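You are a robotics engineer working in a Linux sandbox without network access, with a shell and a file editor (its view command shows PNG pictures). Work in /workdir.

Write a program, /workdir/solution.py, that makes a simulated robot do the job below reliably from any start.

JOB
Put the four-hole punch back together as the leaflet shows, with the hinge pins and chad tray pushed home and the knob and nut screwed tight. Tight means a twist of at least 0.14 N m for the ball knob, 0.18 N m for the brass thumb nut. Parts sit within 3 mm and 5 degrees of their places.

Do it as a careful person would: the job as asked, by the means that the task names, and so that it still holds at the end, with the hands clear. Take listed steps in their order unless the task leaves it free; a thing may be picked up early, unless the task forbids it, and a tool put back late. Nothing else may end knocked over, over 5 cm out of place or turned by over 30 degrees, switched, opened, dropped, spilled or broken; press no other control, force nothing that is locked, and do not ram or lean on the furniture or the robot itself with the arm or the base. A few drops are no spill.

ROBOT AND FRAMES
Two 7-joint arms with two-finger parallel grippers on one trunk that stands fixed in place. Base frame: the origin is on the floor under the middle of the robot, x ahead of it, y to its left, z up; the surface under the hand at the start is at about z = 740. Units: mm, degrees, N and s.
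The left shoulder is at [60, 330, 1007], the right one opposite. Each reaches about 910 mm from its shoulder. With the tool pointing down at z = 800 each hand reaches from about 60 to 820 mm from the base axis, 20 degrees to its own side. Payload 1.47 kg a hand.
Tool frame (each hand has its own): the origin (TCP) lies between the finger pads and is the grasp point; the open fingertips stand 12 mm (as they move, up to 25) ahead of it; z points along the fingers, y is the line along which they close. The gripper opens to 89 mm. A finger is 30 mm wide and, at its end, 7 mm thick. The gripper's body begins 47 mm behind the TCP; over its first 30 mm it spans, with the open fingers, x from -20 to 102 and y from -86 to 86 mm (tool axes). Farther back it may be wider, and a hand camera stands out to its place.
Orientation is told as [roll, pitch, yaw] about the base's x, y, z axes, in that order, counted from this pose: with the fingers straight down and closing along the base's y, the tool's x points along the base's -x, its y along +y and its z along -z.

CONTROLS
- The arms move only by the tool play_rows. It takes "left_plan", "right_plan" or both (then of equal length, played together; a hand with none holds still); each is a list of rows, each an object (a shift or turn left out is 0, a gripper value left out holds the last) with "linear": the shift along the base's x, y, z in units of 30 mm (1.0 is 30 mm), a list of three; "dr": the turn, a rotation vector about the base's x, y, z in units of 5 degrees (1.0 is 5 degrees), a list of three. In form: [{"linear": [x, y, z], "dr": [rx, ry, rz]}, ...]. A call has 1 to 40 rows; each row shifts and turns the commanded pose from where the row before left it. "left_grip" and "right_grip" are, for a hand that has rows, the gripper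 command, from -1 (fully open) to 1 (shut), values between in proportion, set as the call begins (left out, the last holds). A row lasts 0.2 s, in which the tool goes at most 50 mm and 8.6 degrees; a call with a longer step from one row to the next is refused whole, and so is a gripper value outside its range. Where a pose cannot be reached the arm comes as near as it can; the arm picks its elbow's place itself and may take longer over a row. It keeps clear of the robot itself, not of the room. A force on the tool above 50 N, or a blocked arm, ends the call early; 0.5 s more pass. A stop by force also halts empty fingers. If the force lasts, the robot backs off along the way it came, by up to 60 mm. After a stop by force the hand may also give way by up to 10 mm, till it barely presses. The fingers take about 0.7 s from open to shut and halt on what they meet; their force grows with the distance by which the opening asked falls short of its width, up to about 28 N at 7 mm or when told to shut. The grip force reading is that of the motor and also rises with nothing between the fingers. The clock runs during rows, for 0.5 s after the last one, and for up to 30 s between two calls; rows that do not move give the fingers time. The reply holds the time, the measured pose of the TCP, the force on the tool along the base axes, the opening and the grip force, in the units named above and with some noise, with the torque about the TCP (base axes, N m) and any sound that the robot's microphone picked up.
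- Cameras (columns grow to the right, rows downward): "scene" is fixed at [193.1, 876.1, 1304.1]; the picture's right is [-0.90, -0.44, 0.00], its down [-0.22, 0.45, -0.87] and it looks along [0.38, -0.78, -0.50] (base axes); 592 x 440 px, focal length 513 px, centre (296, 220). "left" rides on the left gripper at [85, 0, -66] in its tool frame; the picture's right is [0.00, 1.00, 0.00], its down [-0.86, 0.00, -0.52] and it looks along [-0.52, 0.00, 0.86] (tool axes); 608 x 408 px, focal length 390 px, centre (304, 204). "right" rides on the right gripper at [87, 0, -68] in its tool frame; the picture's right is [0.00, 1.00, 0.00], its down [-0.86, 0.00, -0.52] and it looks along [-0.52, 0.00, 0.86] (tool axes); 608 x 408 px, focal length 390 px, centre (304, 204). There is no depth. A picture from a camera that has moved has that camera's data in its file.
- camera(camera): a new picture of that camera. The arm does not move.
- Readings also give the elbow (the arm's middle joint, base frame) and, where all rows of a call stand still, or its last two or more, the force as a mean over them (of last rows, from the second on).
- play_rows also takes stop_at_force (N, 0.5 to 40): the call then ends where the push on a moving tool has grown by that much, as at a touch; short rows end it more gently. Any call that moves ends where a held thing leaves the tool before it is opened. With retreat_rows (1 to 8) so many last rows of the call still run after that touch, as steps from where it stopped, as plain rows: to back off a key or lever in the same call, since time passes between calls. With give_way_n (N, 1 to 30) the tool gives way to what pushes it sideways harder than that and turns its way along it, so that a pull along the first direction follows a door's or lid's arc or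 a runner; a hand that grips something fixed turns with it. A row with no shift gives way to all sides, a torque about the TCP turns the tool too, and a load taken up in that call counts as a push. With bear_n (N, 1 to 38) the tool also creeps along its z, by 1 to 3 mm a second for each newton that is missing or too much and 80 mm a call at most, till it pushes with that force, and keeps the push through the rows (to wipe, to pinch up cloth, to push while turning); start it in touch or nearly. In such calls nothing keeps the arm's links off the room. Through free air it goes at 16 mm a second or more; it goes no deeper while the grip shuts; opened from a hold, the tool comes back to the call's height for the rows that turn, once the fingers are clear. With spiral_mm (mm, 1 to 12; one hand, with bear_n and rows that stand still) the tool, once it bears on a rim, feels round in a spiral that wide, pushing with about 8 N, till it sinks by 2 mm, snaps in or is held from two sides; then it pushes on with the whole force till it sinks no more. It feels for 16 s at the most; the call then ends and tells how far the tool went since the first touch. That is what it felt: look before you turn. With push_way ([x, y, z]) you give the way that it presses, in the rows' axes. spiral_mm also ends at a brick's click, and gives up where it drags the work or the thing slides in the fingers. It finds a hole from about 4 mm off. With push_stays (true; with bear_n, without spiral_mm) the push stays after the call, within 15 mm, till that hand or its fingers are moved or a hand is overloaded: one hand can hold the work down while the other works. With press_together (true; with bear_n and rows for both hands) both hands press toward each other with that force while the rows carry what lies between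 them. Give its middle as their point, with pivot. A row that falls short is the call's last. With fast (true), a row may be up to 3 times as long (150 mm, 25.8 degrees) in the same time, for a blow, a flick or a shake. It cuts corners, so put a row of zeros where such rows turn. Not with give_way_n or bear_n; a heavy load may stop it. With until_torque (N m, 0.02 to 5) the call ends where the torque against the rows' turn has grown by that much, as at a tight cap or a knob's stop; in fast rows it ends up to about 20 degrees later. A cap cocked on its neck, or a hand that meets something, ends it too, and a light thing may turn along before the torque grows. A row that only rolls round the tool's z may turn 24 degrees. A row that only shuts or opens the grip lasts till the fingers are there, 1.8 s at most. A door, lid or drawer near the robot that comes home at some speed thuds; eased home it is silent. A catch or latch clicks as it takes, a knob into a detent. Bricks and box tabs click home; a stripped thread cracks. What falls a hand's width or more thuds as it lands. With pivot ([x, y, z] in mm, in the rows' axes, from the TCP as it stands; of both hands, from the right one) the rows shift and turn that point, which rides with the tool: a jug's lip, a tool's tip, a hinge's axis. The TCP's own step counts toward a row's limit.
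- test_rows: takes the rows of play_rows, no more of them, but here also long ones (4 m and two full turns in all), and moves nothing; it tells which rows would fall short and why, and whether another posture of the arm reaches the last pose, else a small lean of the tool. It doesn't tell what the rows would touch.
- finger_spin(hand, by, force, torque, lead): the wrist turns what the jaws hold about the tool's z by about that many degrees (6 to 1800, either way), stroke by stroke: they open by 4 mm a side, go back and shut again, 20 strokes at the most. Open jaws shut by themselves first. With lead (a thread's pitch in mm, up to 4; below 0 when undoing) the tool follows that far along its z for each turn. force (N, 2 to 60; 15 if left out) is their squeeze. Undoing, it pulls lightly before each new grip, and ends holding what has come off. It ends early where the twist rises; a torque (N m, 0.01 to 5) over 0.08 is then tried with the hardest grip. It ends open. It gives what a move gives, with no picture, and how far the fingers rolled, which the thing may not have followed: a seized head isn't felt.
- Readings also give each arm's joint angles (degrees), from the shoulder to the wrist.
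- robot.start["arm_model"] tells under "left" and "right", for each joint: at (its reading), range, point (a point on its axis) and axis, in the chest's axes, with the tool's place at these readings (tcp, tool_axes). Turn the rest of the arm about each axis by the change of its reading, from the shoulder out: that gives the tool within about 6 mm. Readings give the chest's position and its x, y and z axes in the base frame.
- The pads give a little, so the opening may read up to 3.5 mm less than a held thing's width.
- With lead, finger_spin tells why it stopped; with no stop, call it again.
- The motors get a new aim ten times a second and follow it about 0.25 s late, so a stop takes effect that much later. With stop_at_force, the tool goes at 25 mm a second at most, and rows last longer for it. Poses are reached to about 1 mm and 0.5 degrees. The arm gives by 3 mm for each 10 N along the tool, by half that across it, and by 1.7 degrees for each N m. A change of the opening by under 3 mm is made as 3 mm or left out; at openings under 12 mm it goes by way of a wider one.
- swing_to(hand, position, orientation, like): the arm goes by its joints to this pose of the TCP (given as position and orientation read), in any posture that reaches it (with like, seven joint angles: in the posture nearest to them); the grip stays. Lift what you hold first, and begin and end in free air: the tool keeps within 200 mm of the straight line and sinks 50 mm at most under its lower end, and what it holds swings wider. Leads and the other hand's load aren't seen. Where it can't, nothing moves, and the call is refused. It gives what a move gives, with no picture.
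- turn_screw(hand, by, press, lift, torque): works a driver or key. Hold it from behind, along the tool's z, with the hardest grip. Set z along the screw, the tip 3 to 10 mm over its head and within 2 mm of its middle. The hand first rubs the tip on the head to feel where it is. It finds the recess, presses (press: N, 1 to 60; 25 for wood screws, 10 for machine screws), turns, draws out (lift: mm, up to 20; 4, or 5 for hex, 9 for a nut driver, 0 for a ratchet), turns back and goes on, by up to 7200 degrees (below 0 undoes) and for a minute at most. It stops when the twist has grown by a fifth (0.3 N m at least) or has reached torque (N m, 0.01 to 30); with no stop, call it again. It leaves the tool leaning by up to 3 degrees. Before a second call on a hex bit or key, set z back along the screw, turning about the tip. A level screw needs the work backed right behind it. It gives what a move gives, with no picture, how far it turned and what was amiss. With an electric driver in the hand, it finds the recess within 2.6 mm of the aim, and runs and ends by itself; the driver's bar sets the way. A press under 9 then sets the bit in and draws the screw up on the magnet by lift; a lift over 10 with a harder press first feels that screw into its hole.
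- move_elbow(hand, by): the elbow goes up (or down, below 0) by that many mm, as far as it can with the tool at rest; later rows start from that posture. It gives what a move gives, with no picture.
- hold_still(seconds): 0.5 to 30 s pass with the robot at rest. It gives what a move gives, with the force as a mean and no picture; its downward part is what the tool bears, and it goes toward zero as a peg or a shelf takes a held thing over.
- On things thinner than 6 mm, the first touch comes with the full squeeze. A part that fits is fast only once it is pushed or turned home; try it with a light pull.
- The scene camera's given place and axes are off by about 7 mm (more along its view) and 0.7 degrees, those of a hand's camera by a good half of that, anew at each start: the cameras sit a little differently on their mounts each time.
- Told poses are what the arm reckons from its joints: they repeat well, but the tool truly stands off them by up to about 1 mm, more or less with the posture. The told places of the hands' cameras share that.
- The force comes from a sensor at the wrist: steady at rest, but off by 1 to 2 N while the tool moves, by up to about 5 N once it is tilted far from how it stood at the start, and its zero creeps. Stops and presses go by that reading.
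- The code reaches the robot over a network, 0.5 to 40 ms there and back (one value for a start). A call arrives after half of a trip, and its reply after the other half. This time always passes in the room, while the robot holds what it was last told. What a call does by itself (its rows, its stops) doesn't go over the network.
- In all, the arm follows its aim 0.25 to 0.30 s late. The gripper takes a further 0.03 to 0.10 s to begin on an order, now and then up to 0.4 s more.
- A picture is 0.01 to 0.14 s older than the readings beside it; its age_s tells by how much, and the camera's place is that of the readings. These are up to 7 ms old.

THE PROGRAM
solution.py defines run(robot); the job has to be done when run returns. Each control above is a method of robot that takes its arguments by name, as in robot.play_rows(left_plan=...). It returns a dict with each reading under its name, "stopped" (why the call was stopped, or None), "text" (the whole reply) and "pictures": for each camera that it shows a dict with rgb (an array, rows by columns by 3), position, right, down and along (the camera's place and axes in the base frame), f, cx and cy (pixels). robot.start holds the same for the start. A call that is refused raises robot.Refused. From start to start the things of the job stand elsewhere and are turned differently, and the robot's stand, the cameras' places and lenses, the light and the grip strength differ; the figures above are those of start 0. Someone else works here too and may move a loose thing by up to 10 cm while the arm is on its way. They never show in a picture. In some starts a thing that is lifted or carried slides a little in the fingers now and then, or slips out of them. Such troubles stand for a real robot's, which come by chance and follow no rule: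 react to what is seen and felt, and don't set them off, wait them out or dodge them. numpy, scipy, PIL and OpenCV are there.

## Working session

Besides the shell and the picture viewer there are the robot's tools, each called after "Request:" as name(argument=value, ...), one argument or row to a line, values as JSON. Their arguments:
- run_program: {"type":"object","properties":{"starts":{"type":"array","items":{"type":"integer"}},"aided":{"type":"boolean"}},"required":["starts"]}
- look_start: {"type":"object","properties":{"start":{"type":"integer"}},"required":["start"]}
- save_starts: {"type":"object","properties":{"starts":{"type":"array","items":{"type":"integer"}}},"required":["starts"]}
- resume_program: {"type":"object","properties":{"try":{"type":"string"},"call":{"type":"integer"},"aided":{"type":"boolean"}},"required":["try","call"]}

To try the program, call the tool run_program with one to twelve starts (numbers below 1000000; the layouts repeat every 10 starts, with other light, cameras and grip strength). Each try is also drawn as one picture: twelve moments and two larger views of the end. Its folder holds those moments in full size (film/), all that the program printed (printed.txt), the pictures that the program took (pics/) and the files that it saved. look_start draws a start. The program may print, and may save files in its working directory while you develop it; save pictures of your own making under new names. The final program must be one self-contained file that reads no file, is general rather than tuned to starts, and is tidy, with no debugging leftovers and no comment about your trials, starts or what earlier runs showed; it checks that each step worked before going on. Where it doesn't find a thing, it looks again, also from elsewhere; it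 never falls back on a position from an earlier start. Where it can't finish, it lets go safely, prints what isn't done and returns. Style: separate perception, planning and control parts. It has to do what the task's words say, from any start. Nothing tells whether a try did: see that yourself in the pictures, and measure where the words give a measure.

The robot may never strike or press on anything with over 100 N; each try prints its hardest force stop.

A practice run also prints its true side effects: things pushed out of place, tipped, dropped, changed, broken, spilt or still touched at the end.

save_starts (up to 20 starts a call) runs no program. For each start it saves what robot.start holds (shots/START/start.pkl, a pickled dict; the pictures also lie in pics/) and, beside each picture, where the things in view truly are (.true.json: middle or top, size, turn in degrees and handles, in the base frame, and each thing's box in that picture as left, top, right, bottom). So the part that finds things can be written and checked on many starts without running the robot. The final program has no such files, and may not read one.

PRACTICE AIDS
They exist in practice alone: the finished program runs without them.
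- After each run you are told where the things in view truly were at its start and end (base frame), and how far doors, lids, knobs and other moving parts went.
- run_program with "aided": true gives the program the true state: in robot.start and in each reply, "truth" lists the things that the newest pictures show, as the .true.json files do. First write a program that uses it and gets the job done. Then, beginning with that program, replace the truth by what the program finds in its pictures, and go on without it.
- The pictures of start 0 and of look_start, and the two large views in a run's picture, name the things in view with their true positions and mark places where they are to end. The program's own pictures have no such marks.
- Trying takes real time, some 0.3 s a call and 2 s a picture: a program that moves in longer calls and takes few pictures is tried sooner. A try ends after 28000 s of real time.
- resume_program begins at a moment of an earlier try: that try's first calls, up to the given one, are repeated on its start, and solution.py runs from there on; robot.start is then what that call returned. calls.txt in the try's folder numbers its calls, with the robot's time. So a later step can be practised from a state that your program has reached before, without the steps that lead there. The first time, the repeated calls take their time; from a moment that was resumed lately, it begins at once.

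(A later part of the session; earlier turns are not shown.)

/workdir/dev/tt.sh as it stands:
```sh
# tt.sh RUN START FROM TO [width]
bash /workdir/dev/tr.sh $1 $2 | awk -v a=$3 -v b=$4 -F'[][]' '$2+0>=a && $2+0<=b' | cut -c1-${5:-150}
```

```bash
cd /workdir/dev; sed -n 300,600p src/50_job.py
```

```text
FIRM = 14.0  # N, to push a part home without pushing the bed away

# How far in front of its seat a part is offered. The lever has to clear the backstop, and the
# others catch less on their pegs from that side.
AHEAD = {LEVER: 2.0, HEAD: 0.6, KNOB: 0.6, STOP: 0.5, NUT: 0.3}

# Where to try when a part is blocked: across and along the line on which the fingers close.
ROUND_ABOUT = ([(0, 0), (1.2, 0), (-1.2, 0)], [(0, 0), (0, 1.2), (0, -1.2)],
               [(1.2, 1.2), (1.2, -1.2), (-1.2, -1.2), (-1.2, 1.2)], [(2.4, 0), (-2.4, 0)])
UP_AND_DOWN = [(z, 0) for z in (0, 0.5, -0.5, 1, -1, 0.25, -0.25, 1.5, -1.5, 2, -2)]
SIDE_TO_SIDE = [(0, y) for y in (0, 1.2, -1.2, 2.4, -2.4)]


class Job(Handler):
    """Fills the seats in the order of the leaflet."""

    def __init__(self, robot):
        super().__init__(robot)
        self.done = []

    def persist(self, step):
        """Does a step, and does it over after trouble."""
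        self.inspected.clear()
        if self.scene:
            self.scene.begin_step()
        for arm in self.arms:
            arm.setbacks.clear()
        for attempt in range(8):
            try:
                if attempt:
                    self.recover()
                return step()
            except (Trouble, ValueError, cv2.error) as trouble:  # also a fit with nothing to go by
                print(f"Trouble: {trouble}.")
        raise Lost("the same step failed again and again")

    def recover(self):
        """Gets ready to go on after trouble."""
        self.empty_hands()
        if self.focus is not None:
            self.check_next_seat()
            self.check_springs()
            self.take_stock()

    def near_focus(self, seat):
        return np.linalg.norm(self.scene.pose_of(seat)[:2, 3] - self.focus[:2]) < 70

    def check_springs(self):
        """A spring that has been knocked off is to be fitted again."""
        for seat in leaflet():
            if (seat.kind is SPRING and seat.name in self.done and self.near_focus(seat)
                    and not self.scene.fitted(seat.name.replace(SPRING.name, PIN.name))
                    and not self.looks_fitted(self.nearer_arm(self.focus), seat)):
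                self.scene.things.remove(self.scene.fitted(seat.name))
                self.done.remove(seat.name)
                if PIN in self.scene.missing():
                    self.draw_pin(seat)

    def draw_pin(self, seat):
        """Takes out the pin that may have sunk into the head, for want of that spring."""
        pose = self.scene.pose_of(seat) @ frame(z=SPRING_LENGTH - PIN_SHANK - PIN_SINKS)
        pin = Thing(PIN, pose, PIN.rests[0])
        self.scene.things.append(pin)
        plan = self.planner.removal(pin)
        if plan:
            self.lay_anew(pin, plan)

    def check_next_seat(self):
        """A part that was lost right over its seat may have fallen into it."""
        seat = self.left_to_do()[0]
        if (seat.kind in self.scene.missing() and self.near_focus(seat)
                and not self.scene.fitted(seat.name)):
            self.scene.put_in(Thing(seat.kind, None), seat)
            if not self.looks_fitted(self.nearer_arm(self.focus), seat, seat.thread, 0.42):
                self.scene.things.remove(self.scene.fitted(seat.name))

    def left_to_do(self):
        return [seat for seat in leaflet() if seat.name not in self.done]

    def assemble(self):
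        for _ in range(2 * len(leaflet())):
            if self.left_to_do():
                self.persist(self.fill_next)
        for seat in leaflet():
            if seat.kind is HINGE_PIN and KNOB.name in self.done:
                self.done.remove(seat.name)  # turning the knob works these pins out a little
                self.persist(partial(self.push_home, seat))
                self.done.append(seat.name)

    def fill_next(self):
        seat = self.left_to_do()[0]
        if not self.scene.fitted(seat.name):
            if seat.kind is LEVER:
                self.clear_front()
            if seat.kind is HINGE_PIN:
                self.square_lever(np.sign(seat.place[1, 3]))
            (self.start_tray if seat.kind is TRAY else self.install)(seat)
        if seat.thread:
            self.tighten(seat)
        if seat.kind is TRAY:
            self.push_home(seat)
        self.done.append(seat.name)

    def clear_front(self):
        """Moves the stop and the nut aside, if the knob would be in the way of taking them."""
        for thing in self.scene.loose(STOP) + self.scene.loose(NUT):
            plan = self.planner.under_knob(thing.centre) and self.planner.removal(thing)
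            if plan:
                self.lay_anew(thing, plan)

    def install(self, seat):
        """Brings a part to its seat and puts it in; a knob or nut, as far as its thread."""
        goal = self.planner.goal_of(seat)
        thing, plan = self.line_up(seat.kind, goal)
        arm, way, hover = plan.arm, -unit(goal.back), shifted(plan.put, goal.back)
        twin = inverse(goal.pose) @ plan.put @ plan.grasp.held
        proud = seat.thread
        ahead = AHEAD.get(seat.kind, 0) * self.scene.bed.pose[:3, 0]
        arm.open_to(plan.opening)
        self.go(arm, self.planner.overlook(arm, hover, goal.pose[:3, 3] + goal.back / 2))
        overview = arm.look()
        self.pick(thing, plan).lift()
        self.go(arm, shifted(hover, -12 * way))
        self.study_load(arm)
        for offsets in ROUND_ABOUT:
            tool = goal.pose @ twin @ inverse(arm.held)
            if arm.load.score < 0.15 or not self.planner.admits(arm, tool):
                raise Trouble(f"the {seat.name} has slid too far in the fingers")
            self.approach(arm, shifted(tool, goal.back))
            self.scene.refit(seat, [overview, self.study_load(arm)])
            self.focus = goal.pose[:3, 3]
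            if self.scene.bed.evidence < -0.05:
                raise Trouble("the bed is not where it was")
            pose = shifted(self.scene.pose_of(seat) @ twin, -proud * way - ahead)
            if self.insert(arm, pose @ inverse(arm.held), way, seat.depth - proud, offsets,
                           3.5 if proud else 6):
                break
            self.withdraw(arm)
        else:
            arm.setbacks.append(plan.put)
            raise Trouble(f"the {seat.name} does not go in")
        if seat.kind is HINGE_PIN:
            arm.feel(shifted(arm.aim, 25 * way), FIRM, 1.4)
        self.scene.put_in(self.let_go(arm), seat)
        if seat.kind is LEVER:
            middle = shifted(arm.aim, ahead)
            arm.feel(shifted(middle, 10 * ahead), 8, 1.5)
            arm.move(middle)
        arm.way_out = shifted(arm.aim, 40 * UP)
        self.withdraw(arm)
        if not self.looks_fitted(arm, seat, proud):
            self.scene.things.remove(thing)
            raise Trouble(f"the {seat.name} is not in its seat")

    def insert(self, arm, tool, way, depth, offsets, force, overshoot=12.0):
        """Leads the load along the way till the tool is at that pose; tells if it got there.

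        Where it is blocked, it backs off and tries again, to the side to which it was
        pushed or else at the next offset.
        """
        sides = np.array([np.cross(way, tool[:3, 1]), tool[:3, 1]])
        offsets = list(np.array(offsets) @ sides)
        offset, short, free = offsets.pop(0), depth, None
        for _ in range(len(offsets) + 6):
            arm.move(shifted(tool, offset - (short + 3) * way))
            free = arm.force if free is None else free
            arm.feel(shifted(tool, offset + overshoot * way), force, 1.4)
            short = (tool[:3, 3] - arm.pose[:3, 3]) @ way
            push = sides @ (arm.force - free) @ sides
            if short < (3.5 if arm.load.kind in (HEAD, PIN, HINGE_PIN) else 2.5):
                return True
            if np.linalg.norm(push) > 1 and overshoot:
                offset = offset + 0.8 * unit(push)
            elif offsets:
                offset = offsets.pop(0)
            else:
                break
        return False

    def looks_fitted(self, arm, seat, proud=0.0, least=0.3):
        """Whether the part is seen in its seat, from where the hand is or from elsewhere."""
        def views():
            yield arm.look()
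            for yaw in (10, 60):
                yield from self.look_at(arm, middle, 220, arm.reach.side * yaw, 0)

        middle = self.scene.fitted(seat.name).centre
        return any(self.scene.shows_fitted(seat, view, proud, least) for view in views())

    def tighten(self, seat):
        """Turns the knob or nut, stroke by stroke, till it stands the full torque twice."""
        thing = self.scene.fitted(seat.name)
        grasp = grasps(seat.kind)[0]
        wide = grasp.width + RELEASE_PLAY
        plan = self.planner.wrench((thing.pose @ inverse(grasp.held))[:3, 3] + UP, wide, thing)
        if plan is None:
            raise Trouble(f"no hand can turn the {seat.name}")
        arm, tool, stroke = plan
        arm.open_to(wide)
        self.approach(arm, shifted(tool @ frame(yaw=stroke / 2), 30 * UP), rest=0)
        arm.reach_for(tool @ frame(yaw=stroke / 2))
        arm.open_to(0)
        if abs(arm.opening - grasp.width) > 3:
            arm.open_to(wide)
            self.scene.things.remove(thing)
            raise Trouble(f"the fingers missed the {seat.name}")
        centred = shifted(arm.aim, (arm.pose[:3, 3] - arm.aim[:3, 3]) * [1, 1, 0])
        arm.open_to(wide)
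        arm.move(centred)
        angle, turned = stroke / 2, 0
        stages = [(0.12, 22), (0.28, 2), (0.28, 2)]
        while stages and turned < 12 * 360:
            arm.roll(-angle, wide)
            torque, step = stages[0]
            angle, stopped = arm.roll(stroke, 0, step, until_torque=torque)
            turned += angle
            if stopped:
                stages.pop(0)
        arm.roll(stroke / 2 - angle, wide)
        self.withdraw(arm)
        if stages or not self.looks_fitted(arm, seat, seat.thread / 4):
            raise Trouble(f"the {seat.name} does not screw home")

    def start_tray(self, seat):
        """Lays the tray before the bed, takes it anew, and leads it in corner first."""
        doorstep = self.planner.doorstep(seat)
        self.set_down(self.pick(*self.line_up(TRAY, doorstep)), doorstep.pose, TRAY.rests[0])
        goal = self.planner.goal_of(seat)
        arm, way = self.pick(*self.line_up(TRAY, goal)), -unit(goal.back)
        level = arm.load.pose[2, 3] + SLOT_FLOOR + 0.4
        mouth = self.scene.pose_of(seat) @ frame(-seat.depth)
        mouth[2, 3] = level

        def tool(depth, skew):
            return (mouth @ frame(seat.depth + depth, yaw=skew) @ frame(-seat.depth)
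                    @ inverse(arm.held))

        arm.move(tool(-DOORSTEP, 0))
        arm.way_out = arm.aim
        for depth, skew, reach, offsets in ((3, 3, 10, UP_AND_DOWN), (16, 3, 9, SIDE_TO_SIDE),
                                            (seat.depth - TRAY_LEFT_OUT, 0, 8, SIDE_TO_SIDE)):
            if not self.insert(arm, tool(depth, skew), way, reach, offsets, 3, overshoot=0):
                raise Trouble(f"the {seat.name} does not go in")
            mouth = shifted(mouth, np.cross(way, np.cross(
                arm.aim[:3, 3] - tool(depth, skew)[:3, 3], way)))
        self.scene.put_in(self.let_go(arm), seat, TRAY_LEFT_OUT)
        arm.way_out = shifted(arm.aim, -30 * way)
        self.withdraw(arm)

    def push(self, seat, way, force, aside=0):
        """Pushes a fitted part with shut fingers.

        Gives the arm, or None if neither can get there, and how far from home the part stopped.
        """
        way, (butt, tilts) = self.scene.bed.pose[:3, :3] @ way, BUTTS[seat.kind]
        point = carry(self.scene.pose_of(seat) @ frame(y=aside), butt)
        arm, tool = self.planner.prod(point, way, tilts, self.scene.fitted(seat.name))
        if arm is None:
            return None, 0.0
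        self.focus = point
        arm.open_to(20)
        self.approach(arm, shifted(tool, -RUN_UP * way))
        arm.open_to(0)
        arm.feel(shifted(tool, 25 * way), force, 2)
        short = (tool[:3, 3] - arm.pose[:3, 3]) @ way
        self.withdraw(arm)
        if abs(short) > 2.5:
            arm.setbacks.append(tool)
        return arm, short

    def square_lever(self, side):
        """Sets that end of the lever back against its stop, where its bore meets the post's."""
        seat = next(seat for seat in leaflet() if seat.kind is LEVER)
        self.push(seat, (1, 0, 0), 6, 85 * side)

    def push_home(self, seat):
        """Pushes the tray or a hinge pin home by its end."""
        arm, short = self.push(seat, seat.way, FIRM)
        if arm is None:
            raise Trouble(f"no hand can push the {seat.name}")
        way = self.scene.bed.pose[:3, :3] @ seat.way
        self.scene.fitted(seat.name).pose = shifted(self.scene.pose_of(seat), -max(short, 0) * way)
        if short < -6 or (short > 2.5 and not self.looks_fitted(arm, seat)):
            raise Trouble(f"the {seat.name} does not go home")
```

```bash
cd /workdir/dev; cat src/35_plan.py; cat m7.py; cat build.py
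```

```text
# ======================================================================================
# Planning: grasps, viewpoints and routes
# ======================================================================================

Grasp = namedtuple("Grasp", "cost held width pinch")
Transfer = namedtuple("Transfer", "cost arm grasp pick opening slide put rest")
Wrench = namedtuple("Wrench", "arm tool stroke")

# back: the shift to where the part comes from; sight: the way in which the camera had best
# look; coaxial: the hand has to be on the part's axis; cants: how far the fingers may lean
# sideways against the part's faces, which is harmless as long as the part is loose;
# drop: how far over the table it may be let go, if a finger gets there first;
# slide: how far the fingers go level, under what hangs over the part.
Goal = namedtuple("Goal", "pose back sight coaxial cants drop slide",
                  defaults=(None, False, (0,), 0, 0))

AWKWARD = 20.0  # no stance of higher cost is used
EASY, HOPELESS = 12.0, 100.0  # costs of transfers
SLIDE = 55.0
RELEASE_PLAY = 7.0
HOVER = 8.0
LIFT = 55.0  # clears every loose part, also one that has been moved unseen
DROOP = 25.0  # how far the end of a long load sinks if it slips round in the fingers
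LANE = (-170, -330), (-110, 330)  # the strip in front of the bed along which parts are carried
DOORSTEP = 52.0  # from the bed to where the tray can be set down clear of the knob
TRAY_LEFT_OUT = 36.0  # the knob is in the hand's way from there on, unless it only pushes
RUN_UP = TRAY_LEFT_OUT + 12  # how far from home a push begins

# For dragging a part: the hand's tilt, and the point of the shut fingers' tips that bears on it.
DRAG_HOLDS = ([(0, x, y) for x in (0, 11, -11) for y in (0, 6, -6)]
              + [(15, -16, 0), (-15, 16, 0), (35, -16, 0), (-35, 16, 0)])


@lru_cache(maxsize=None)
def grasps(kind):
    """The ways to hold a part, the plainest first.

    `held` is the part's pose in the tool's frame, and `pinch` where the pads touch it.
    """
    result = []
    for rank, (grip, width, depth) in enumerate(kind.grips):
        for flip, lean, aside, share in itertools.product(
                (0,) if kind.round else (0, 180), range(-180, 180, 10),
                (0, -6, 6, -11, 11, -13.5, 13.5), (1, 0.55)):
            pinch = frame(aside, 0, fingertip(width) - share * depth)
            held = pinch @ inverse(grip @ tool_pose((0, 0, 0), flip, lean))
            cost = rank + min(abs(lean), 60) / 20 + (aside / 9) ** 2 + 3 * (1 - share)
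            result.append(Grasp(cost, held, width, pinch))
    return sorted(result, key=first)


class Site:
    """The stances, or tool poses, in which the hands could hold a thing at a goal.

    `bounds` holds the least cost for each arm and grasp. Nearness to other things is slow
    to reckon, so it is counted in only for those that are asked for. Each setback at a place
    on the table makes the hands keep another millimetre away from things there.
    """

    def __init__(self, planner, thing, goal, rest=None):
        self.planner, self.thing, self.goal, self.rest = planner, thing, goal, rest
        self.grasps, self.chosen = grasps(thing.kind), {}
        self.caution = bool(rest) * sum(distance(pose, goal.pose) < 40
                                        for arm in planner.arms for pose in arm.setbacks)
        plainness, held, widths, pinch = map(np.array, zip(*self.grasps))
        square = goal.pose @ thing.kind.twins @ inverse(held)[:, None]
        slope = np.linalg.norm((goal.pose @ inverse(rest.pose))[:2, 2]) if rest else 0
        usable = ((np.abs(square[..., 2, 1]) < 0.03 + slope)
                  & (angle_between(square[..., :3, 2], -UP) < (71 if goal.drop else 65)))
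        if goal.coaxial:
            usable[(held[:, 2, 2] > -0.999) | (np.abs(held[:, 0, 3]) > 0.1)] = False
        index = np.nonzero(usable)[0]
        tools = np.vstack([square[usable] @ (pinch @ frame(roll=cant) @ inverse(pinch))[index]
                           for cant in goal.cants])
        cant, index = np.repeat(np.abs(goal.cants), len(index)), np.tile(index, len(goal.cants))
        cost = plainness[index] / 2 + cant / 2 + (angle_between(tools[:, :3, 2], -UP) / 30) ** 2
        if goal.sight is not None:
            cost += (wrap(bearing(-tools[:, :3, 0]) - bearing(goal.sight)) / 70) ** 2
        for width in set(widths):
            drop = (widths[index] == width) * beyond(1 + cant / 7, planner.headroom(tools, width))
            cost += np.where(drop > goal.drop, np.inf, drop / 2)
        self.tools, self.index, self.costs = tools, index, []
        self.slides = -goal.slide * tools[:, :3, 2] * [1, 1, 0.2]
        self.bounds = np.full((len(planner.arms), len(self.grasps)), np.inf)
        for arm, bounds in zip(planner.arms, self.bounds):
            strain = np.maximum(arm.reach.strain(tools),
                                arm.reach.strain(shifted(tools, self.slides + goal.back)))
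            self.costs.append(cost + strain + arm.reluctance(tools)
                              + beyond(arm.reach.posture(tools).twist, 0) / 200 + 0.15 * arm.parked)
            np.minimum.at(bounds, index, np.where(self.costs[-1] < AWKWARD, self.costs[-1], np.inf))

    def nearness(self, hand, i, width, play, limit):
        """The cost of the nearness to other things on the way to a stance, up to the limit."""
        arm, back, slide, gap = self.planner.arms[hand], self.goal.back, self.slides[i], 9.0
        way = [(0, play), (0, 0)] + [(share * slide, play) for share in (0.5, 1) if slide.any()]
        for shift, slack in way + [(slide + up, play) for up in (back / 2, back, back + 30 * UP)]:
            if crowding(gap) < limit:
                gap = self.planner.clearance(arm, shifted(self.tools[i], shift), width + slack,
                                             gap + self.caution, self.thing) - self.caution
        if slide.any() and crowding(gap) < limit and not self.planner.slides(self.thing, slide):
            return np.inf
        return crowding(gap)

    def choose(self, hand, number):
        """Finds the best clear stance, and the opening for it, for that arm and grasp."""
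        grasp, costs, least, best = self.grasps[number], self.costs[hand], AWKWARD, None
        plays = ((8, 0.5), (16, 0)) if self.rest else ((RELEASE_PLAY, 0),)
        opened = fingers(round(grasp.width + 6))
        if gap_between(self.thing.shape, grasp.held, opened, np.eye(4), 2) > 1.2:
            for i in sorted(np.flatnonzero(self.index == number), key=costs.item):
                for play, extra in plays:
                    cost = costs[i] + self.nearness(hand, i, grasp.width, play, least - costs[i])
                    if cost >= least:
                        break
                    if cost + extra < least:
                        least = cost + extra
                        best = self.tools[i], grasp.width + play, self.slides[i]
        self.chosen[hand, number] = best
        self.bounds[hand, number] = least if best else np.inf

    def least_cost(self):
        """The cost of the best clear stance."""
        leg = self.leg_to(self)
        return leg.cost / 2 if leg else np.inf

    def leg_to(self, other):
        """The best transfer, with one hand and one grasp, to the other site, or None."""
        while True:
            totals = self.bounds + other.bounds
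            key = hand, number = np.unravel_index(totals.argmin(), totals.shape)
            unchecked = [site for site in (self, other) if key not in site.chosen]
            if totals[key] == np.inf:
                return None
            if not unchecked:
                return Transfer(totals[key], self.planner.arms[hand], self.grasps[number],
                                *self.chosen[key], other.chosen[key][0], other.rest)
            unchecked[0].choose(hand, number)


def first_leg(takes, puts):
    """The first leg of the cheapest way from the first site to the last, or None.

    What is set down at puts[i] can be taken anew at takes[i + 1]. Legs count as clear
    until they lie on the cheapest way and are looked into.
    """
    def bound(take, put):
        return 1 + (take.bounds + put.bounds).min()

    costs, legs = np.array([[bound(take, put) for put in puts] for take in takes]), {}
    while True:
        graph = np.pad(costs, ((0, 1), (1, 0)), constant_values=np.inf)
        totals, onward = dijkstra(graph.T, indices=len(puts), return_predecessors=True)
        if totals[0] > HOPELESS:
            return None
        here = 0
        while (here, onward[here] - 1) in legs:
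            here = onward[here]
        if here == len(puts):
            return legs[0, onward[0] - 1]._replace(cost=totals[0])
        there = onward[here] - 1
        legs[here, there] = takes[here].leg_to(puts[there])
        costs[here] = [bound(takes[here], put) for put in puts]
        costs[:, there] = [bound(take, puts[there]) for take in takes]


def crowding(gap):
    """The cost of passing other things so closely."""
    return (9 - gap) ** 2 / 16 if gap > 1.2 else np.inf


class Planner:
    """Chooses poses that are in reach, and clear of the scene and of the other, parked hand."""

    def __init__(self, scene, arms):
        self.scene, self.arms = scene, arms

    def admits(self, arm, tool):
        """Whether the hand can let go of its load at that pose."""
        opening = arm.opening + RELEASE_PLAY
        return (arm.reach.passable(tool) and tool[2, 2] < -0.4 and self.headroom(tool, opening) > -1
                and self.clearance(arm, tool, opening, 1, arm.load) > -1)

    def clearance(self, arm, tool, opening, limit, skip=None):
        """How far the hand and its load stay from everything else, up to the limit."""
        own = [(fingers(round(opening)), tool), (HAND, tool)]
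        if arm.load and arm.load is not skip:
            own.append((arm.load.shape, tool @ arm.held))
        limit = min(limit, *(self.scene.wall_gap(*body) for body in own))
        obstacles = [(thing.shape, thing.pose) for thing in self.scene.things if thing is not skip]
        obstacles += [(HAND, other.berth) for other in self.arms if other is not arm]
        for body, obstacle in itertools.product(own, obstacles):
            limit = gap_between(*body, *obstacle, limit)
            if limit <= 0:
                break
        return limit

    def clear_above(self, arm, tool, margin):
        return all(self.clearance(arm, shifted(tool, z * UP), arm.opening, margin) >= margin
                   for z in (0, 25, 50, 75))

    def headroom(self, tool, opening, arm=None):
        """The height over the table of the fingers, of the hand less a margin, and of any load."""
        bodies = [(fingers(round(opening)), tool), (HAND, shifted(tool, -8 * UP))]
        if arm and arm.load:
            bodies.append((arm.load.shape, tool @ arm.held))
        return np.min([(pose[..., 2, :3] @ shape.corners.T).min(-1) + pose[..., 2, 3]
                       for shape, pose in bodies], axis=0) - self.scene.table

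    def goal_of(self, seat):
        bed = self.scene.bed.pose
        way = bed[:3, :3] @ seat.way
        out = TRAY_LEFT_OUT * (seat.kind is TRAY)
        return Goal(shifted(self.scene.pose_of(seat), -out * way), (out - seat.depth - HOVER) * way,
                    bed[:3, 0] if way[2] < -0.5 else way, seat.thread > 0)

    def doorstep(self, seat):
        """The goal on the table from which the tray is led into its slot."""
        return Goal(self.scene.pose_of(seat) @ frame(-seat.depth - DOORSTEP, 0, -SLOT_FLOOR),
                    LIFT * UP)

    def under_knob(self, point):
        """Whether the knob, once it is fitted, keeps the hands from that point of the table."""
        x, y, _ = carry(inverse(self.scene.bed.pose), point)
        return np.hypot(x - HINGE_X - KNOB_X, y) < 56

    def free_spots(self, thing, count=6):
        """Points on the table with room round them, well apart; those for both hands first."""
        others = [other for other in self.scene.things if other is not thing]
        spots, chosen = [], []
        for point in grid(330, 20) + [400, 0, self.scene.table]:
            if self.scene.in_the_open(point[None], 70) and not self.under_knob(point):
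                column, room = [point + 8 * UP, point + 70 * UP], thing.shape.radius + 35
                for other in others:
                    room = other.shape.gap(carry(inverse(other.pose), column), room)
                spots.append((np.hypot(point[0] - 420, point[1]) / 5 - room, point))
        for _, point in sorted(spots, key=first):
            if all(np.linalg.norm(point - other) > 70 for other in chosen):
                chosen.append(point)
        return chosen[:count]

    def halts(self, thing):
        """Poses on the table, each with its rest, where the thing could be taken anew."""
        steady = thing.kind.rests[1:] if thing.kind is PIN else thing.kind.rests
        for point, rest in itertools.product(self.free_spots(thing), steady):
            for yaw in range(0, 1 if rest.round else 360, 45):
                there = Thing(thing.kind, frame(*point, yaw=yaw) @ rest.pose)
                if all(there.gap_to(other, 10) >= 10
                       for other in self.scene.things if other is not thing):
                    yield there.pose, rest

    def site_of(self, thing, shift=0, slide=0):
        """The site at which a loose thing is taken, where it lies or after a shift."""
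        cants = (0,) if thing.kind.large else (0, 7, -7)
        goal = Goal(shifted(thing.pose, shift), LIFT * UP, cants=cants, slide=slide)
        return Site(self, thing, goal, thing.rest)

    def transfer(self, thing, goal, halts=(), slide=0):
        """The first leg of the best way for the thing to the goal, with the whole way's cost."""
        takes, puts, drop = [self.site_of(thing, 0, slide)], [], 0 if thing.kind.large else 10
        for pose, rest in halts:
            puts.append(Site(self, thing, Goal(pose, LIFT * UP, drop=drop), rest))
            takes.append(Site(self, thing, Goal(pose, LIFT * UP), rest))
        return first_leg(takes, puts + [Site(self, thing, goal)])

    def put_aside(self, arm):
        """A pose on the table for the load, in which it rests the way that it did before."""
        options = []
        for point, yaw in itertools.product(self.free_spots(arm.load), range(0, 360, 30)):
            pose = frame(*point, yaw=yaw) @ arm.resting
            tool = pose @ inverse(arm.grasp.held)
            cost = arm.reach.strain(shifted(tool, LIFT * UP)) + arm.reluctance(tool)
            cost -= self.clearance(arm, tool, arm.opening + RELEASE_PLAY, 12)
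            options.append((cost + arm.reach.posture(tool).twist / 200, pose))
        return min(options, key=first)[1]

    def wrench(self, axis, opening, thing):
        """The arm, and its pose at the start of the longest stroke round an upright axis."""
        tools = [tool_pose(axis, -yaw) for yaw in range(0, 360, 5)]
        options = []
        for arm in self.arms:
            free = [15 < arm.reach.posture(tool).twist < 320 and arm.reach.strain(tool) < np.inf
                    and self.clearance(arm, tool, opening, 3, thing) >= 3 for tool in tools]
            for i, tool in enumerate(tools):
                stroke = 5 * (len(list(itertools.takewhile(bool, (free * 2)[i:i + 36]))) - 1)
                cost = 1 + 0.4 * arm.parked + arm.reluctance(tool @ frame(yaw=stroke / 2))
                merit = stroke / cost - abs(arm.reach.posture(tool).twist - 170) / 100
                options.append((merit, Wrench(arm, tool, stroke)))
        best = max(options, key=first)[1]
        return best if best.stroke >= 15 else None

    def prod(self, point, way, tilts, skip):
        """The arm and the tool pose that push a point level, with the corner of shut fingers."""
        options = []
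        for arm, tilt, sense in itertools.product(self.arms, tilts, (1, -1)):
            tool = tool_pose((0, 0, 0), bearing(sense * way), -sense * tilt)
            tool[:3, 3] = point - carry(tool, (-16 * sense, 0, fingertip(0)))
            ends = np.array([tool, shifted(tool, -RUN_UP * way)])
            gap = min(self.clearance(arm, end, 0, 9, skip) for end in ends)
            cost = arm.reach.strain(ends).max() + crowding(gap) + arm.reluctance(tool)
            if self.headroom(tool, 0) > 1 and cost < np.inf:
                options.append((cost + np.linalg.norm(turn_between(arm.aim, tool)) / 90, arm, tool))
        return min(options, key=first)[1:] if options else (None, None)

    def slides(self, thing, shift):
        """Whether the thing can be shifted so, and then lifted, without running into others."""
        def gap(step):
            there = Thing(thing.kind, shifted(thing.pose, step + 1.5 * UP))
            return min([0] + [there.gap_to(other, 0) for other in self.scene.near(thing)])

        steps = [share * shift for share in (0.2, 0.4, 0.7)] + [shift + z * UP for z in (0, 30, 60)]
        return min(map(gap, steps)) > gap(0) - 1.5

    def escapes(self, thing):
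        """The free shifts that would make a thing easier to take, the best first."""
        now, options = self.site_of(thing).least_cost(), []
        for shift in np.vstack([circle(25, sides=12), circle(50, sides=16)]):
            if self.slides(thing, shift):
                cost = self.site_of(thing, shift).least_cost()
                if cost < now - 0.5:
                    options.append((cost + shift @ self.scene.bed.pose[:3, 0] / 12, shift))
        return [shift for _, shift in sorted(options, key=first)]

    def drag(self, thing):
        """The arm, the pose of its shut fingers on top of the thing, and the shift; or None."""
        corners = carry(thing.pose, thing.shape.corners)
        top, options = corners[corners[:, 2] > corners[:, 2].max() - 1.5].mean(0), []
        for arm, yaw, (tilt, x, y) in itertools.product(self.arms, range(0, 360, 15), DRAG_HOLDS):
            tool = tool_pose(top, yaw, tilt) @ frame(-x, -y, -fingertip(0))
            cost = arm.reach.strain(tool) + arm.reluctance(tool) + np.abs([tilt, x, 4 * y]).sum() / 10
            if cost < np.inf and self.headroom(tool, 0) > 2:
                options.append((cost + crowding(self.clearance(arm, tool, 0, 9, thing)), arm, tool))
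        for shift, (cost, arm, tool) in itertools.product(self.escapes(thing),
                                                          sorted(options, key=first)):
            way = [shifted(tool, step) for step in (LIFT * UP, 30 * UP, shift / 2, shift,
                                                    shift + 30 * UP)]
            if cost < AWKWARD and all(arm.reach.passable(pose)
                                      and self.clearance(arm, pose, 0, 2, thing) >= 2
                                      for pose in way):
                return arm, tool, shift
        return None

    def removal(self, thing):
        """The transfer of a small loose part to a free spot, or None."""
        take = self.site_of(thing)
        puts = (Site(self, thing, Goal(pose, LIFT * UP), rest) for pose, rest in self.halts(thing))
        return next(filter(None, map(take.leg_to, puts)), None)

    def eviction(self, thing):
        """A small loose part close by the thing, and its transfer to a free spot; or None."""
        for other in sorted(self.scene.near(thing), key=lambda other: thing.gap_to(other, 20)):
            if other.rest and other.kind in SMALL_KINDS and thing.gap_to(other, 20) < 20:
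                leg = self.removal(other)
                if leg:
                    return other, leg
        return None

    def overlook(self, arm, tool, point):
        """A pose near the given one, turned alike, whose camera looks steeply down at the point."""
        for share, rise in itertools.product((1, 0.6, 0), (0, 20, 40, 65)):
            eye = shifted(tool, rise * UP) @ arm.camera.mount
            ray = eye[:3, :3] @ [0, -0.3, 1]
            spot = eye[:3, 3] + ray * (point[2] - eye[2, 3]) / ray[2]
            pose = shifted(tool, rise * UP + share * (point - spot))
            if arm.reach.strain(pose) < np.inf and self.clear_above(arm, pose, 8):
                return pose
        return tool

    def vantage(self, arm, point, span, yaw, pitch, unlike):
        """The tool pose, or None, from which the camera best sees the point from so far away.

        It is turned about as wished, and away from the places of the views in `unlike`.
        """
        options = []
        for turn, tilt in itertools.product(range(-180, 180, 15), range(-30, 31, 5)):
            tool = tool_pose((0, 0, 0), turn, tilt)
            tool[:3, 3] = point - carry(tool @ arm.camera.mount, (0, 0, span))
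            cost, eye = arm.reach.strain(tool), (tool @ arm.camera.mount)[:3, 3]
            if cost < np.inf:
                cost += arm.reluctance(tool) + abs(tilt - pitch) / 10 + abs(wrap(turn - yaw)) / 30
                cost += sum(beyond(80, np.linalg.norm(eye - view.eye)) / 8 for view in unlike)
                options.append((cost + 3 * self.scene.screens(point, eye), tool))
        return next((tool for _, tool in sorted(options, key=first)
                     if self.clearance(arm, tool, 89, 25) >= 25), None)

    def route(self, arm, goal):
        """Poses that lead the hand up, across and down to the goal, or None.

        A load goes by the front of the bed, where it is easy to get at if it falls.
        """
        ends, bed = (arm.aim, goal), self.scene.bed.pose
        inward = (arm.reach.shoulder + [330, 0, 0] - (arm.aim + goal)[:3, 3] / 2) * [1, 0, 0]
        detours = [(0, []), (40, [inward / 2] * 2), (80, [inward] * 2)]
        if arm.load and np.linalg.norm((goal - arm.aim)[:2, 3]) > 60:
            places = carry(inverse(bed), [end[:3, 3] for end in ends])[:, :2]
            detours.insert(0, (-150, (np.clip(places, *LANE) - places) @ bed[:3, :2].T))
        lowest = [end[2, 3] + LIFT - 3 - self.headroom(end, arm.opening, arm) for end in ends]
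        above = [shifted(end, beyond(max(lowest), end[2, 3]) * UP) for end in ends]
        least, best = np.inf, None
        for margin, (cost, shifts) in itertools.product((14, 5, 1), detours):
            cost += 50 * (14 - margin)
            if cost < least:
                corners = [above[0], *map(shifted, above, shifts), above[1]]
                rises, legs = zip(*self.raised_legs(arm, corners, margin))
                if cost + max(rises) < least:
                    least, best = cost + max(rises), [*itertools.chain(*legs), goal]
        return best

    def raised_legs(self, arm, corners, margin):
        """For each leg between the corners, the rise that keeps the margin, and its new ends."""
        def clear(pose):
            return arm.reach.passable(pose) and all(
                self.clearance(arm, shifted(pose, -dip * UP), arm.opening, margin) >= margin
                for dip in ((0, DROOP) if arm.load and arm.load.kind.large else (0,)))

        def options(steps):
            heights = steps[[0, -1], 2, 3]
            for rise in (0, 12, 30, 55, 85, 120, 160, 200, 250):
                lifts = np.linspace(*beyond(heights.min() + rise, heights), len(steps))
                raised = shifted(steps, np.outer(lifts, UP))
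                if all(map(clear, raised)):
                    yield rise, raised[[0, -1]]

        done = 0
        for count in range(2, len(corners) + 1):
            steps = [corners[0], *arm.reach.path(corners[0], arm.last_joint, corners[1:count], 15)]
            yield next(options(np.array(steps[done:])), (np.inf, None))
            done = len(steps) - 1


def main(job):
    def until(name):
        while job.left_to_do()[0].name != name: job.persist(job.fill_next)
    def unspring():
        th = job.scene.fitted("return spring %d" % K); pose = th.pose; th.seat = None; th.rest = SPRING.rests[0]
        job.lay_anew(th, job.planner.removal(th)); th.pose, th.rest, th.seat = pose, None, "return spring %d" % K
    def flip():
        th = job.find(NUT)[0]; goal = Goal(frame(*job.planner.free_spots(th)[0]) @ NUT.rests[1].pose, LIFT * UP)
        th, plan = job.line_up(NUT, goal); job.set_down(job.pick(th, plan), plan.put @ plan.grasp.held, NUT.rests[1])
        job.scene.things.remove(th); print('flipped', N[0])
    try:
        job.persist(job.explore); K = 1 + int(job.scene.bed.pose[1, 3] / 7) % 4
        until("punch pin %d" % K); unspring(); print('unsprung', N[0])
        until('thumb nut'); job.persist(flip)
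        job.assemble()
    finally:
        job.stand_down(); print('left', [s.name for s in job.left_to_do()][:1])
    mark('end')
"""build.py final | build.py MAIN.py [RUN LABEL]"""
import sys,glob,pickle,base64
src=''.join(open(f).read() for f in sorted(glob.glob('/workdir/dev/src/*.py')))
if sys.argv[1]!='final':
    st=None
    if len(sys.argv)>2:
        st=pickle.load(open(glob.glob(f'/workdir/runs/{sys.argv[2]}*')[0]+'/states.pkl','rb'))[sys.argv[3]]; print('resume at call',st['n']); st=base64.b64encode(pickle.dumps(st)).decode()
    src+=open('/workdir/dev/debug.py').read()+f'STATE={st!r}\nLABEL={sys.argv[-1]!r}\n'+open(sys.argv[1]).read()
open('/workdir/solution.py','w').write(src.rstrip('\n')+'\n'); compile(src,'s','exec')
```

```bash
cd /workdir/dev; cat ts.sh; cat debug.py; grep -n "Trouble\|unsprung\|flipped" ../runs/052_start194/printed.txt | head -20; ls ../runs/052_start194
```

```text
sh /workdir/dev/tt.sh $1 $2 $3 $4 400 | sed 's/ j \[.*el [0-9.]*//; s/{row \([0-9]*\) ([a-z]* hand): touch.}/T\1/' | cut -c1-${5:-130}


# ---------------------------------------------------------------- development harness
import pickle, base64, time, traceback
np.set_printoptions(precision=2, suppress=True, linewidth=200)
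N = [0]; VLOG = []; STATES = {}; TRACE = open('trace.txt', 'w')
def T(*a, p=print): p(f'[{N[0]}]', *a, file=TRACE, flush=True)
def six(M): return np.r_[M[:3, 3], Rotation.from_matrix(M[:3, :3]).as_euler('xyz', degrees=True)]
KINDS = {k.name: k for k in LARGE_KINDS + SMALL_KINDS}
_call = Link.call
def call(self, control, **a):
    r = _call(self, control, **a); N[0] += 1
    h = a.get('hand') or a.get('camera') or ('left' if 'left_plan' in a else 'right')
    if control == 'camera':
        VLOG.append(dict(n=N[0], cam=h, pic={k: v for k, v in r['pictures'][h].items() if k != 'rgb'}, opening=self.readings[h + '_width'], truth=r.get('truth'), state=snap(JOB[0])))
    elif control == 'test_rows':
        if 'short' in r['text']: T('TEST', r['text'][-170:])
    else:
        extra = {k: v for k, v in r.items() if not k.startswith(('left_', 'right_', 'chest', 'left joints', 'right joints', 'stopped in')) and k not in ('t', 'text', 'pictures', 'truth') and v}
        if 'stopped' in extra: extra['stopped'] = extra['stopped'].replace("the force on the tool changed by as much as was asked; the commanded pose now lies on the row's line, as far along as the tool got", 'touch')
        a = {k: np.round(v, 2).tolist() if isinstance(v, (float, list)) and not k.endswith('plan') else v for k, v in a.items()}
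        T(r.get('t'), control[:6], h[0], len(a.get(h + '_plan', [])), {k: v for k, v in a.items() if not k.endswith('plan')} or '', r[h + '_position'], r[h + '_orientation'], 'F', r[h + '_force'], 'M', r[h + '_moment'], 'w', r[h + '_width'], r[h + '_finger_force'], 'j', np.round(r[h + '_joint angles'])[[0, 1, 3, 6]].astype(int).tolist(), 'el', r[h + '_elbow'][2], extra or '')
    return r
Link.call = call
def snap(job):
    th = lambda t: (t.kind.name, t.pose.copy(), t.kind.rests.index(t.rest) if t.rest else None, t.seat, t.score, t.shape.solids[1].corners if t.kind is STAND else None if t.kind.name in KINDS else t.shape.corners)
    sc = job.scene
    return dict(n=N[0], done=list(job.done), focus=getattr(job, 'focus', None), things=sc and [th(t) for t in sc.things], outline=sc and sc.table_outline, wall=sc and sc.wall, table=sc and sc.table,
                arms=[dict({k: list(v) if k == 'setbacks' else v and tuple(v) if k == 'grasp' else v for k, v in vars(a).items() if k not in ('link', 'reach', 'camera', 'load', 'last_view')}, shoulder=a.reach.shoulder, cam=dict(vars(a.camera)), load=a.load and th(a.load)) for a in job.arms])
def restore(robot, st):
    def th(n, p, r, place, score, corners):
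        k = KINDS.get(n) or Kind(n, Shape([Solid(corners)], step=8), [])
        t = Thing(k, p, None if r is None else k.rests[r]); t.seat = place; t.score = score
        if k is STAND and corners is not None: t.shape = Shape([s if i != 1 else Solid(corners, 'any') for i, s in enumerate(k.shape.solids)], step=6)
        return t
    job = Job.__new__(Job); job.link = robot and Link(robot); job.arms = []
    for d in st['arms']:
        d = dict(d); a = Arm.__new__(Arm); a.link = job.link; a.reach = Reach(d.pop('shoulder')); a.camera = Camera.__new__(Camera); vars(a.camera).update(d.pop('cam'))
        a.way_out = None; a.berth = tool_pose((330, 480 * a.reach.side, 1050), 60 * a.reach.side); a.setbacks = []; vars(a).update(d); a.resting = d.get('resting'); a.grasp = Grasp(*(d.get('grasp') or (0, d['held'], 0, frame(z=18)))); a.load = a.load and th(*a.load); job.arms.append(a)
    things = [th(*t) for t in st['things']]; job.scene = sc = Scene(things[0]); sc.things = things; sc.table_outline = st['outline']; sc.table = st['table']; sc.wall = st['wall'] if 'wall' in st else (sc.loose(STAND) or [sc.bed])[0].pose @ frame(207)
    sc.fences = [t for t in things if t.kind.name not in KINDS]; job.planner = Planner(sc, job.arms); N[0] = st['n']; job.done = st.get('done'); job.focus = st.get('focus'); job.inspected = []
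    return job
def wrap_method(cls, name, before=None, after=None):
    f = getattr(cls, name)
    def g(self, *a, **k):
        x = before and before(self, *a, **k); t = time.process_time(); r = f(self, *a, **k)
        if after: after(self, x, r, time.process_time() - t, *a, **k)
        return r
    setattr(cls, name, g)
JOB = [None]
def mark(label): STATES[label] = snap(JOB[0]); T('=====', label)
for _m in ('install', 'start_tray'): wrap_method(Job, _m, lambda j, seat: mark(seat.name))
wrap_method(Job, 'push', None, lambda s, x, r, t, seat, *a: T('short', seat.name, round(r[1], 1)))
for _m in ('tighten', 'push_home'): wrap_method(Job, _m, lambda j, seat: mark('finish ' + seat.name))
wrap_method(Job, 'recover', lambda j: (T('TROUBLE'), print(f' at call {N[0]}'), mark(f'recover {N[0]}')))
wrap_method(Job, 'pick', lambda j, th, r: T('pick', th.kind.name, th.centre, r.arm.name, round(r.cost, 1), tool_angles(r.pick), tool_angles(r.put), r.grasp.held[:3, 3]))
wrap_method(Scene, 'refit', lambda s, *r: s.bed.pose, lambda s, x, r, t, *q: T('refit', six(inverse(x) @ s.bed.pose), round(s.bed.score, 2)))
wrap_method(Job, 'study_load', lambda j, a: a.held, lambda j, x, r, t, a: T('held', a.held[:3, 3] - x[:3, 3], turn_between(x, a.held), round(a.load.score, 2)))
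wrap_method(Scene, 'confirms', lambda s, th, v: th.pose, lambda s, x, r, t, th, v: T('confirms', th.kind.name, six(inverse(x) @ th.pose), round(th.score, 2), r))
wrap_method(Scene, 'shortfall', None, lambda s, x, r, t, seat, v: T('shortfall', seat.name, np.round(r, 2)))
wrap_method(Scene, 'update', None, lambda s, x, r, t, *a: T('update %.0fs' % t, ' '.join('%s(%d,%d)%d/%.2f' % (t.kind.name.split()[-1][:4], *t.centre[:2], t.kind.rests.index(t.rest), t.score) for t in s.things if t.rest)))
wrap_method(Job, 'insert', lambda j, a, tool, *r, **k: T('insert', tool[:3, 3], tool_angles(tool)))
_cal = calibrate
def calibrate(v, s, p):
    r = _cal(v, s, p); T('calibrate', six(p), six(r), round(edge_score(s, r, v), 2)); return r
wrap_method(Scene, 'admit_best', None, lambda s, x, r, t, g, c: g and T('look_for', g[0].kind.name, r, [(round(th.evidence, 2), th.centre.round().tolist(), th.kind.rests.index(th.rest), round(angle_between(th.spot[:3, 2], UP))) for th in sorted(g, key=lambda th: -th.score)[:2]]))
wrap_method(Scene, 'trust_hunch', None, lambda s, x, r, t, k: r and (T('hunch', k.name, s.things[-1].centre, s.things[-1].score), print(f'HUNCH@{N[0]}')))
wrap_method(Planner, 'drag', None, lambda s, x, r, t, th: (T('drag %.0fs' % t, th.centre, r and (r[0].name, tool_angles(r[1]), r[2])), r and print(f'DRAG@{N[0]}')))
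wrap_method(Scene, 'shows_fitted', None, lambda s, x, r, t, seat, *a: r or T('NOT FITTED', seat.name))
wrap_method(Job, 'choose', None, lambda s, x, r, t, *a: r[1] and (r[1].rest or t > 5) and T('stopover %.0fs' % t, r[1].rest and r[0].kind.rests.index(r[1].rest)))
def run(robot):
    try:
        if STATE: JOB[0] = restore(robot, pickle.loads(base64.b64decode(STATE)))
        else: JOB[0] = Job(robot)
        main(JOB[0])
    except Exception: print(traceback.format_exc()[-(70 if 'Lost' in traceback.format_exc() else 600):])
    finally:
        pickle.dump(VLOG, open('views.pkl', 'wb')); pickle.dump(STATES, open('states.pkl', 'wb'))
1:Trouble: the right arm stopped in row 16 (right hand): the held thing left the tool; the commanded pose is now the measured one.
3:unsprung 390
4:Trouble: the punch pin 3 is not in its seat.
6:Trouble: swing_to was refused: it found no way there; nothing moved.
8:Trouble: the left arm fell short of its aim.
10:Trouble: the left arm fell short of its aim.
12:Trouble: the right arm fell short of its aim.
14:Trouble: the right arm fell short of its aim.
16:Trouble: play_rows was refused: row 15 steps farther than a row can; nothing moved.
18:Trouble: play_rows was refused: row 15 steps farther than a row can; nothing moved.
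calls.txt
film
film.png
pics
printed.txt
solution.py
states.pkl
trace.txt
views.pkl
```

```bash
cd /workdir/dev; grep -n " r [0-9]" ../runs/052_start194/trace.txt | sed 's/ F \[.* j \[/ j [/' | awk -F'[][]' '{ if ($2>300 && $2<440) print }' | cut -c1-190 | sed 's/^[0-9]*://' | awk 'NR%1==0' | tail -75
```

```text
[436] 686.0 play_r r 1 {'right_grip': 0.33} [329.3, -478.9, 1050.5] [-0.1, -0.1, -60.0] j [-132, 12, 108, 45] el 1298.1 
```

```bash
cd /workdir/dev; grep " r [0-9]" ../runs/052_start194/trace.txt | sed 's/ F \[.* j \[/ j [/' | grep -n "j \[-" | head -3 | cut -c1-200;  grep " r [0-9]\|TEST" ../runs/052_start194/trace.txt | sed 's/ F \[.* j \[/ j [/' | grep -B14 -A12 -m1 "j \[-" | cut -c1-200
```

```text
11:[36] 35.5 play_r r 8  [329.8, -479.6, 1049.7] [0.2, 0.1, -60.2] j [-3, -36, 133, -137] el 1273.0 
12:[61] 83.1 play_r r 1 {'right_grip': 0.11} [330.2, -479.2, 1049.6] [0.1, 0.0, -60.1] j [-3, -36, 133, -137] el 1272.9 
61:[197] 317.7 play_r r 24  [491.9, -110.8, 822.2] [0.2, -40.0, 134.8] j [-10, 77, 54, -105] el 1049.0 
[2] 3.1 play_r r 9  [330.2, -479.3, 1049.6] [0.2, 0.1, -59.9] j [29, -48, 132, -119] el 1233.0 
[9] 11.9 play_r r 12  [420.0, -110.7, 1039.7] [0.1, 14.9, 0.1] j [68, 0, 104, -153] el 1300.1 
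[12] 14.7 play_r r 10  [544.8, -7.5, 987.2] [-0.1, 5.0, -0.2] j [60, 30, 78, -158] el 1239.0 
[15] 16.9 play_r r 8  [595.9, -13.4, 926.2] [-0.2, 10.1, -44.8] j [54, 42, 73, -124] el 1200.1 
[18] 20.1 play_r r 9  [537.5, -37.6, 889.1] [0.1, -15.0, -0.1] j [78, 20, 117, -153] el 1270.0 
[21] 22.9 play_r r 10  [399.5, -80.4, 1031.7] [-0.2, 14.9, 29.8] j [79, 2, 103, -176] el 1298.2 
[24] 25.6 play_r r 10  [563.2, -147.8, 1030.7] [-0.3, 14.9, 0.0] j [44, 30, 70, -172] el 1240.0 
[27] 28.0 play_r r 9  [614.6, -236.9, 1021.4] [-0.2, 5.0, -0.2] j [25, 23, 79, -175] el 1257.9 
[30] 30.6 play_r r 10  [632.3, -378.8, 1027.8] [0.0, 9.7, -15.3] j [8, 32, 64, -176] el 1230.9 
[33] 33.2 play_r r 10  [396.9, -335.9, 1032.1] [0.2, 15.1, -15.2] j [15, -16, 120, -165] el 1303.0 
[36] 35.5 play_r r 8  [329.8, -479.6, 1049.7] [0.2, 0.1, -60.2] j [-3, -36, 133, -137] el 1273.0 
[61] 83.1 play_r r 1 {'right_grip': 0.11} [330.2, -479.2, 1049.6] [0.1, 0.0, -60.1] j [-3, -36, 133, -137] el 1272.9 
[65] 88.7 play_r r 16  [633.3, -70.7, 890.1] [0.0, -9.9, -1.1] j [22, 28, 94, -148] el 1240.0 
[67] 89.4 play_r r 1 {'right_grip': 0.11} [633.1, -70.9, 889.9] [0.0, -9.8, -1.1] j [22, 28, 94, -148] el 1240.0 
[69] 95.6 play_r r 27  [707.4, -377.8, 829.0] [0.0, -9.9, -62.4] j [6, 40, 85, -117] el 1198.1 
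[72] 97.5 play_r r 6  [682.1, -329.0, 804.4] [0.0, -9.9, -62.4] j [10, 37, 94, -111] el 1208.1 
[73] 99.2 play_r r 6 {'stop_at_force': 5} [681.4, -329.1, 774.0] [-0.1, -9.8, -62.4] j [10, 40, 94, -111] el 1195.9 
[74] 100.2 play_r r 1 {'right_grip': 1.0} [681.5, -329.1, 774.0] [0.0, -9.9, -62.4] j [10, 40, 94, -111] el 1195.9 
[75] 101.3 play_r r 3  [681.8, -329.0, 799.0] [-0.1, -9.8, -62.4] j [11, 38, 94, -112] el 1206.1 
[77] 109.5 play_r r 37  [610.5, -71.8, 836.4] [-0.2, -9.8, -0.7] j [24, 29, 102, -147] el 1238.1 
[80] 113.6 play_r r 14  [609.8, -71.6, 824.9] [-0.1, -9.8, -0.7] j [25, 30, 103, -147] el 1233.9 
[82] 114.7 play_r r 2  [609.2, -72.6, 819.9] [-0.2, -9.8, -0.7] j [25, 30, 103, -147] el 1232.9 
[83] 119.0 play_r r 23 {'stop_at_force': 6} [610.1, -72.1, 799.8] [0.0, -10.1, -0.7] j [25, 32, 104, -146] el 1226.0 {'stopped': 'stopped in row 19 (right hand): touch'}
```

```bash
cd /workdir/dev; grep " r [0-9]\|TEST" ../runs/052_start194/trace.txt | sed 's/ F \[.* j \[/ j [/' | awk -F'[][]' '$2>185 && $2<470' | cut -c1-170 | head -50
```

```text
[187] 302.9 play_r r 23  [486.5, -244.4, 827.2] [-0.5, 49.9, 140.4] j [7, 37, 133, -21] el 1218.0 
[189] 304.1 move_e r 0 {'hand': 'right', 'by': 66.09} [486.3, -245.0, 827.3] [-0.5, 49.9, 140.4] j [20, 32, 134, -21] el 1230.0 {'right hand out of reach, approached as f
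[191] 306.7 play_r r 10  [583.0, -322.6, 802.0] [-0.1, 49.9, 140.5] j [12, 39, 123, -27] el 1203.1 
[192] 308.4 play_r r 6 {'stop_at_force': 5} [583.0, -322.4, 773.0] [-0.1, 49.9, 140.5] j [13, 44, 122, -22] el 1183.9 
[193] 310.3 play_r r 1 {'right_grip': 1.0} [583.0, -322.3, 773.0] [-0.2, 49.9, 140.5] j [13, 44, 122, -22] el 1183.9 
[194] 311.4 play_r r 3  [582.5, -322.8, 797.0] [-0.2, 49.9, 140.4] j [13, 40, 123, -26] el 1200.1 
[195] 312.3 move_e r 0 {'hand': 'right', 'by': 55.32} [582.7, -322.6, 797.2] [-0.2, 49.9, 140.5] j [15, 39, 123, -26] el 1202.1 {'right hand out of reach, approached as f
[197] 317.7 play_r r 24  [491.9, -110.8, 822.2] [0.2, -40.0, 134.8] j [-10, 77, 54, -105] el 1049.0 
[199] 322.9 play_r r 23 {'stop_at_force': 4} [491.5, -111.2, 771.4] [0.1, -40.0, 134.9] j [-9, 82, 52, -107] el 1019.8 {'stopped': 'stopped in row 23 (right hand): touch'
[200] 324.1 play_r r 1 {'right_grip': -0.32} [491.5, -111.2, 771.4] [0.1, -40.0, 134.9] j [-9, 82, 52, -107] el 1019.8 
[201] 325.8 play_r r 6  [491.1, -111.0, 821.7] [0.1, -40.0, 134.9] j [-10, 77, 55, -104] el 1048.0 
[203] 329.4 move_e r 0 {'hand': 'right', 'by': 177.1} [491.9, -111.5, 822.1] [0.1, -39.9, 134.9] j [-8, 74, 54, -110] el 1059.0 {'right hand out of reach, approached as f
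[205] 335.2 play_r r 26  [329.4, -478.8, 1050.5] [-0.2, 0.0, -60.1] j [-132, 12, 108, 45] el 1298.0 
[436] 686.0 play_r r 1 {'right_grip': 0.33} [329.3, -478.9, 1050.5] [-0.1, -0.1, -60.0] j [-132, 12, 108, 45] el 1298.1 
[439] TEST 19, 20, 21, 22, 23, 24, 25, 26, 27 (row 16: joint 6 at its end (1 is at the shoulder); short by 12.0 mm and 7.0 degrees; another posture of the arm reaches the
[440] 697.9 play_r r 40  [347.6, -515.4, 1065.4] [0.2, 0.2, -170.1] j [-98, 45, 102, -175] el 1225.9 {'right hand out of reach, approached as far as the arm can': 'row 36
[441] 698.6 play_r r 10  [347.7, -515.6, 1064.6] [0.2, 0.2, -169.7] j [-98, 45, 102, -176] el 1226.0 {'right hand out of reach, approached as far as the arm can': 'row 1 
[461] 727.0 move_e r 0 {'hand': 'right', 'by': 56.1} [347.7, -515.4, 1064.8] [0.2, 0.2, -169.7] j [-98, 45, 102, -176] el 1226.0 {'right hand out of reach, approached as 
[462] TEST , 17, 18, 19, 20, 21, 22, 23, 24 (row 1: joint 6, 7 at its end (1 is at the shoulder); short by 11.0 mm and 4.0 degrees; another posture of the arm reaches the
[463] 727.8 play_r r 11  [348.3, -514.5, 1066.7] [0.2, 0.2, -169.7] j [-98, 45, 102, -176] el 1226.0 {'right hand out of reach, approached as far as the arm can': 'row 1 
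[464] 732.7 swing_ r 0 {'hand': 'right', 'position': [330.0, -480.0, 1050.0], 'orientation': [0.0, 0.0, -60.0], 'like': [60, -28, -30, 122, -14, 82, -143]} [330.1, -479.7
[465] 736.5 play_r r 16  [656.7, -65.8, 900.3] [-0.2, 0.2, 14.9] j [32, 41, 70, -175] el 1194.9 
[466] 737.6 play_r r 1 {'right_grip': -1.0} [656.7, -65.8, 900.4] [-0.2, 0.2, 14.9] j [32, 41, 70, -175] el 1194.9 
[469] 739.9 play_r r 8  [661.1, -32.3, 900.2] [-0.1, 0.1, -29.6] j [36, 46, 62, -130] el 1172.2 
```

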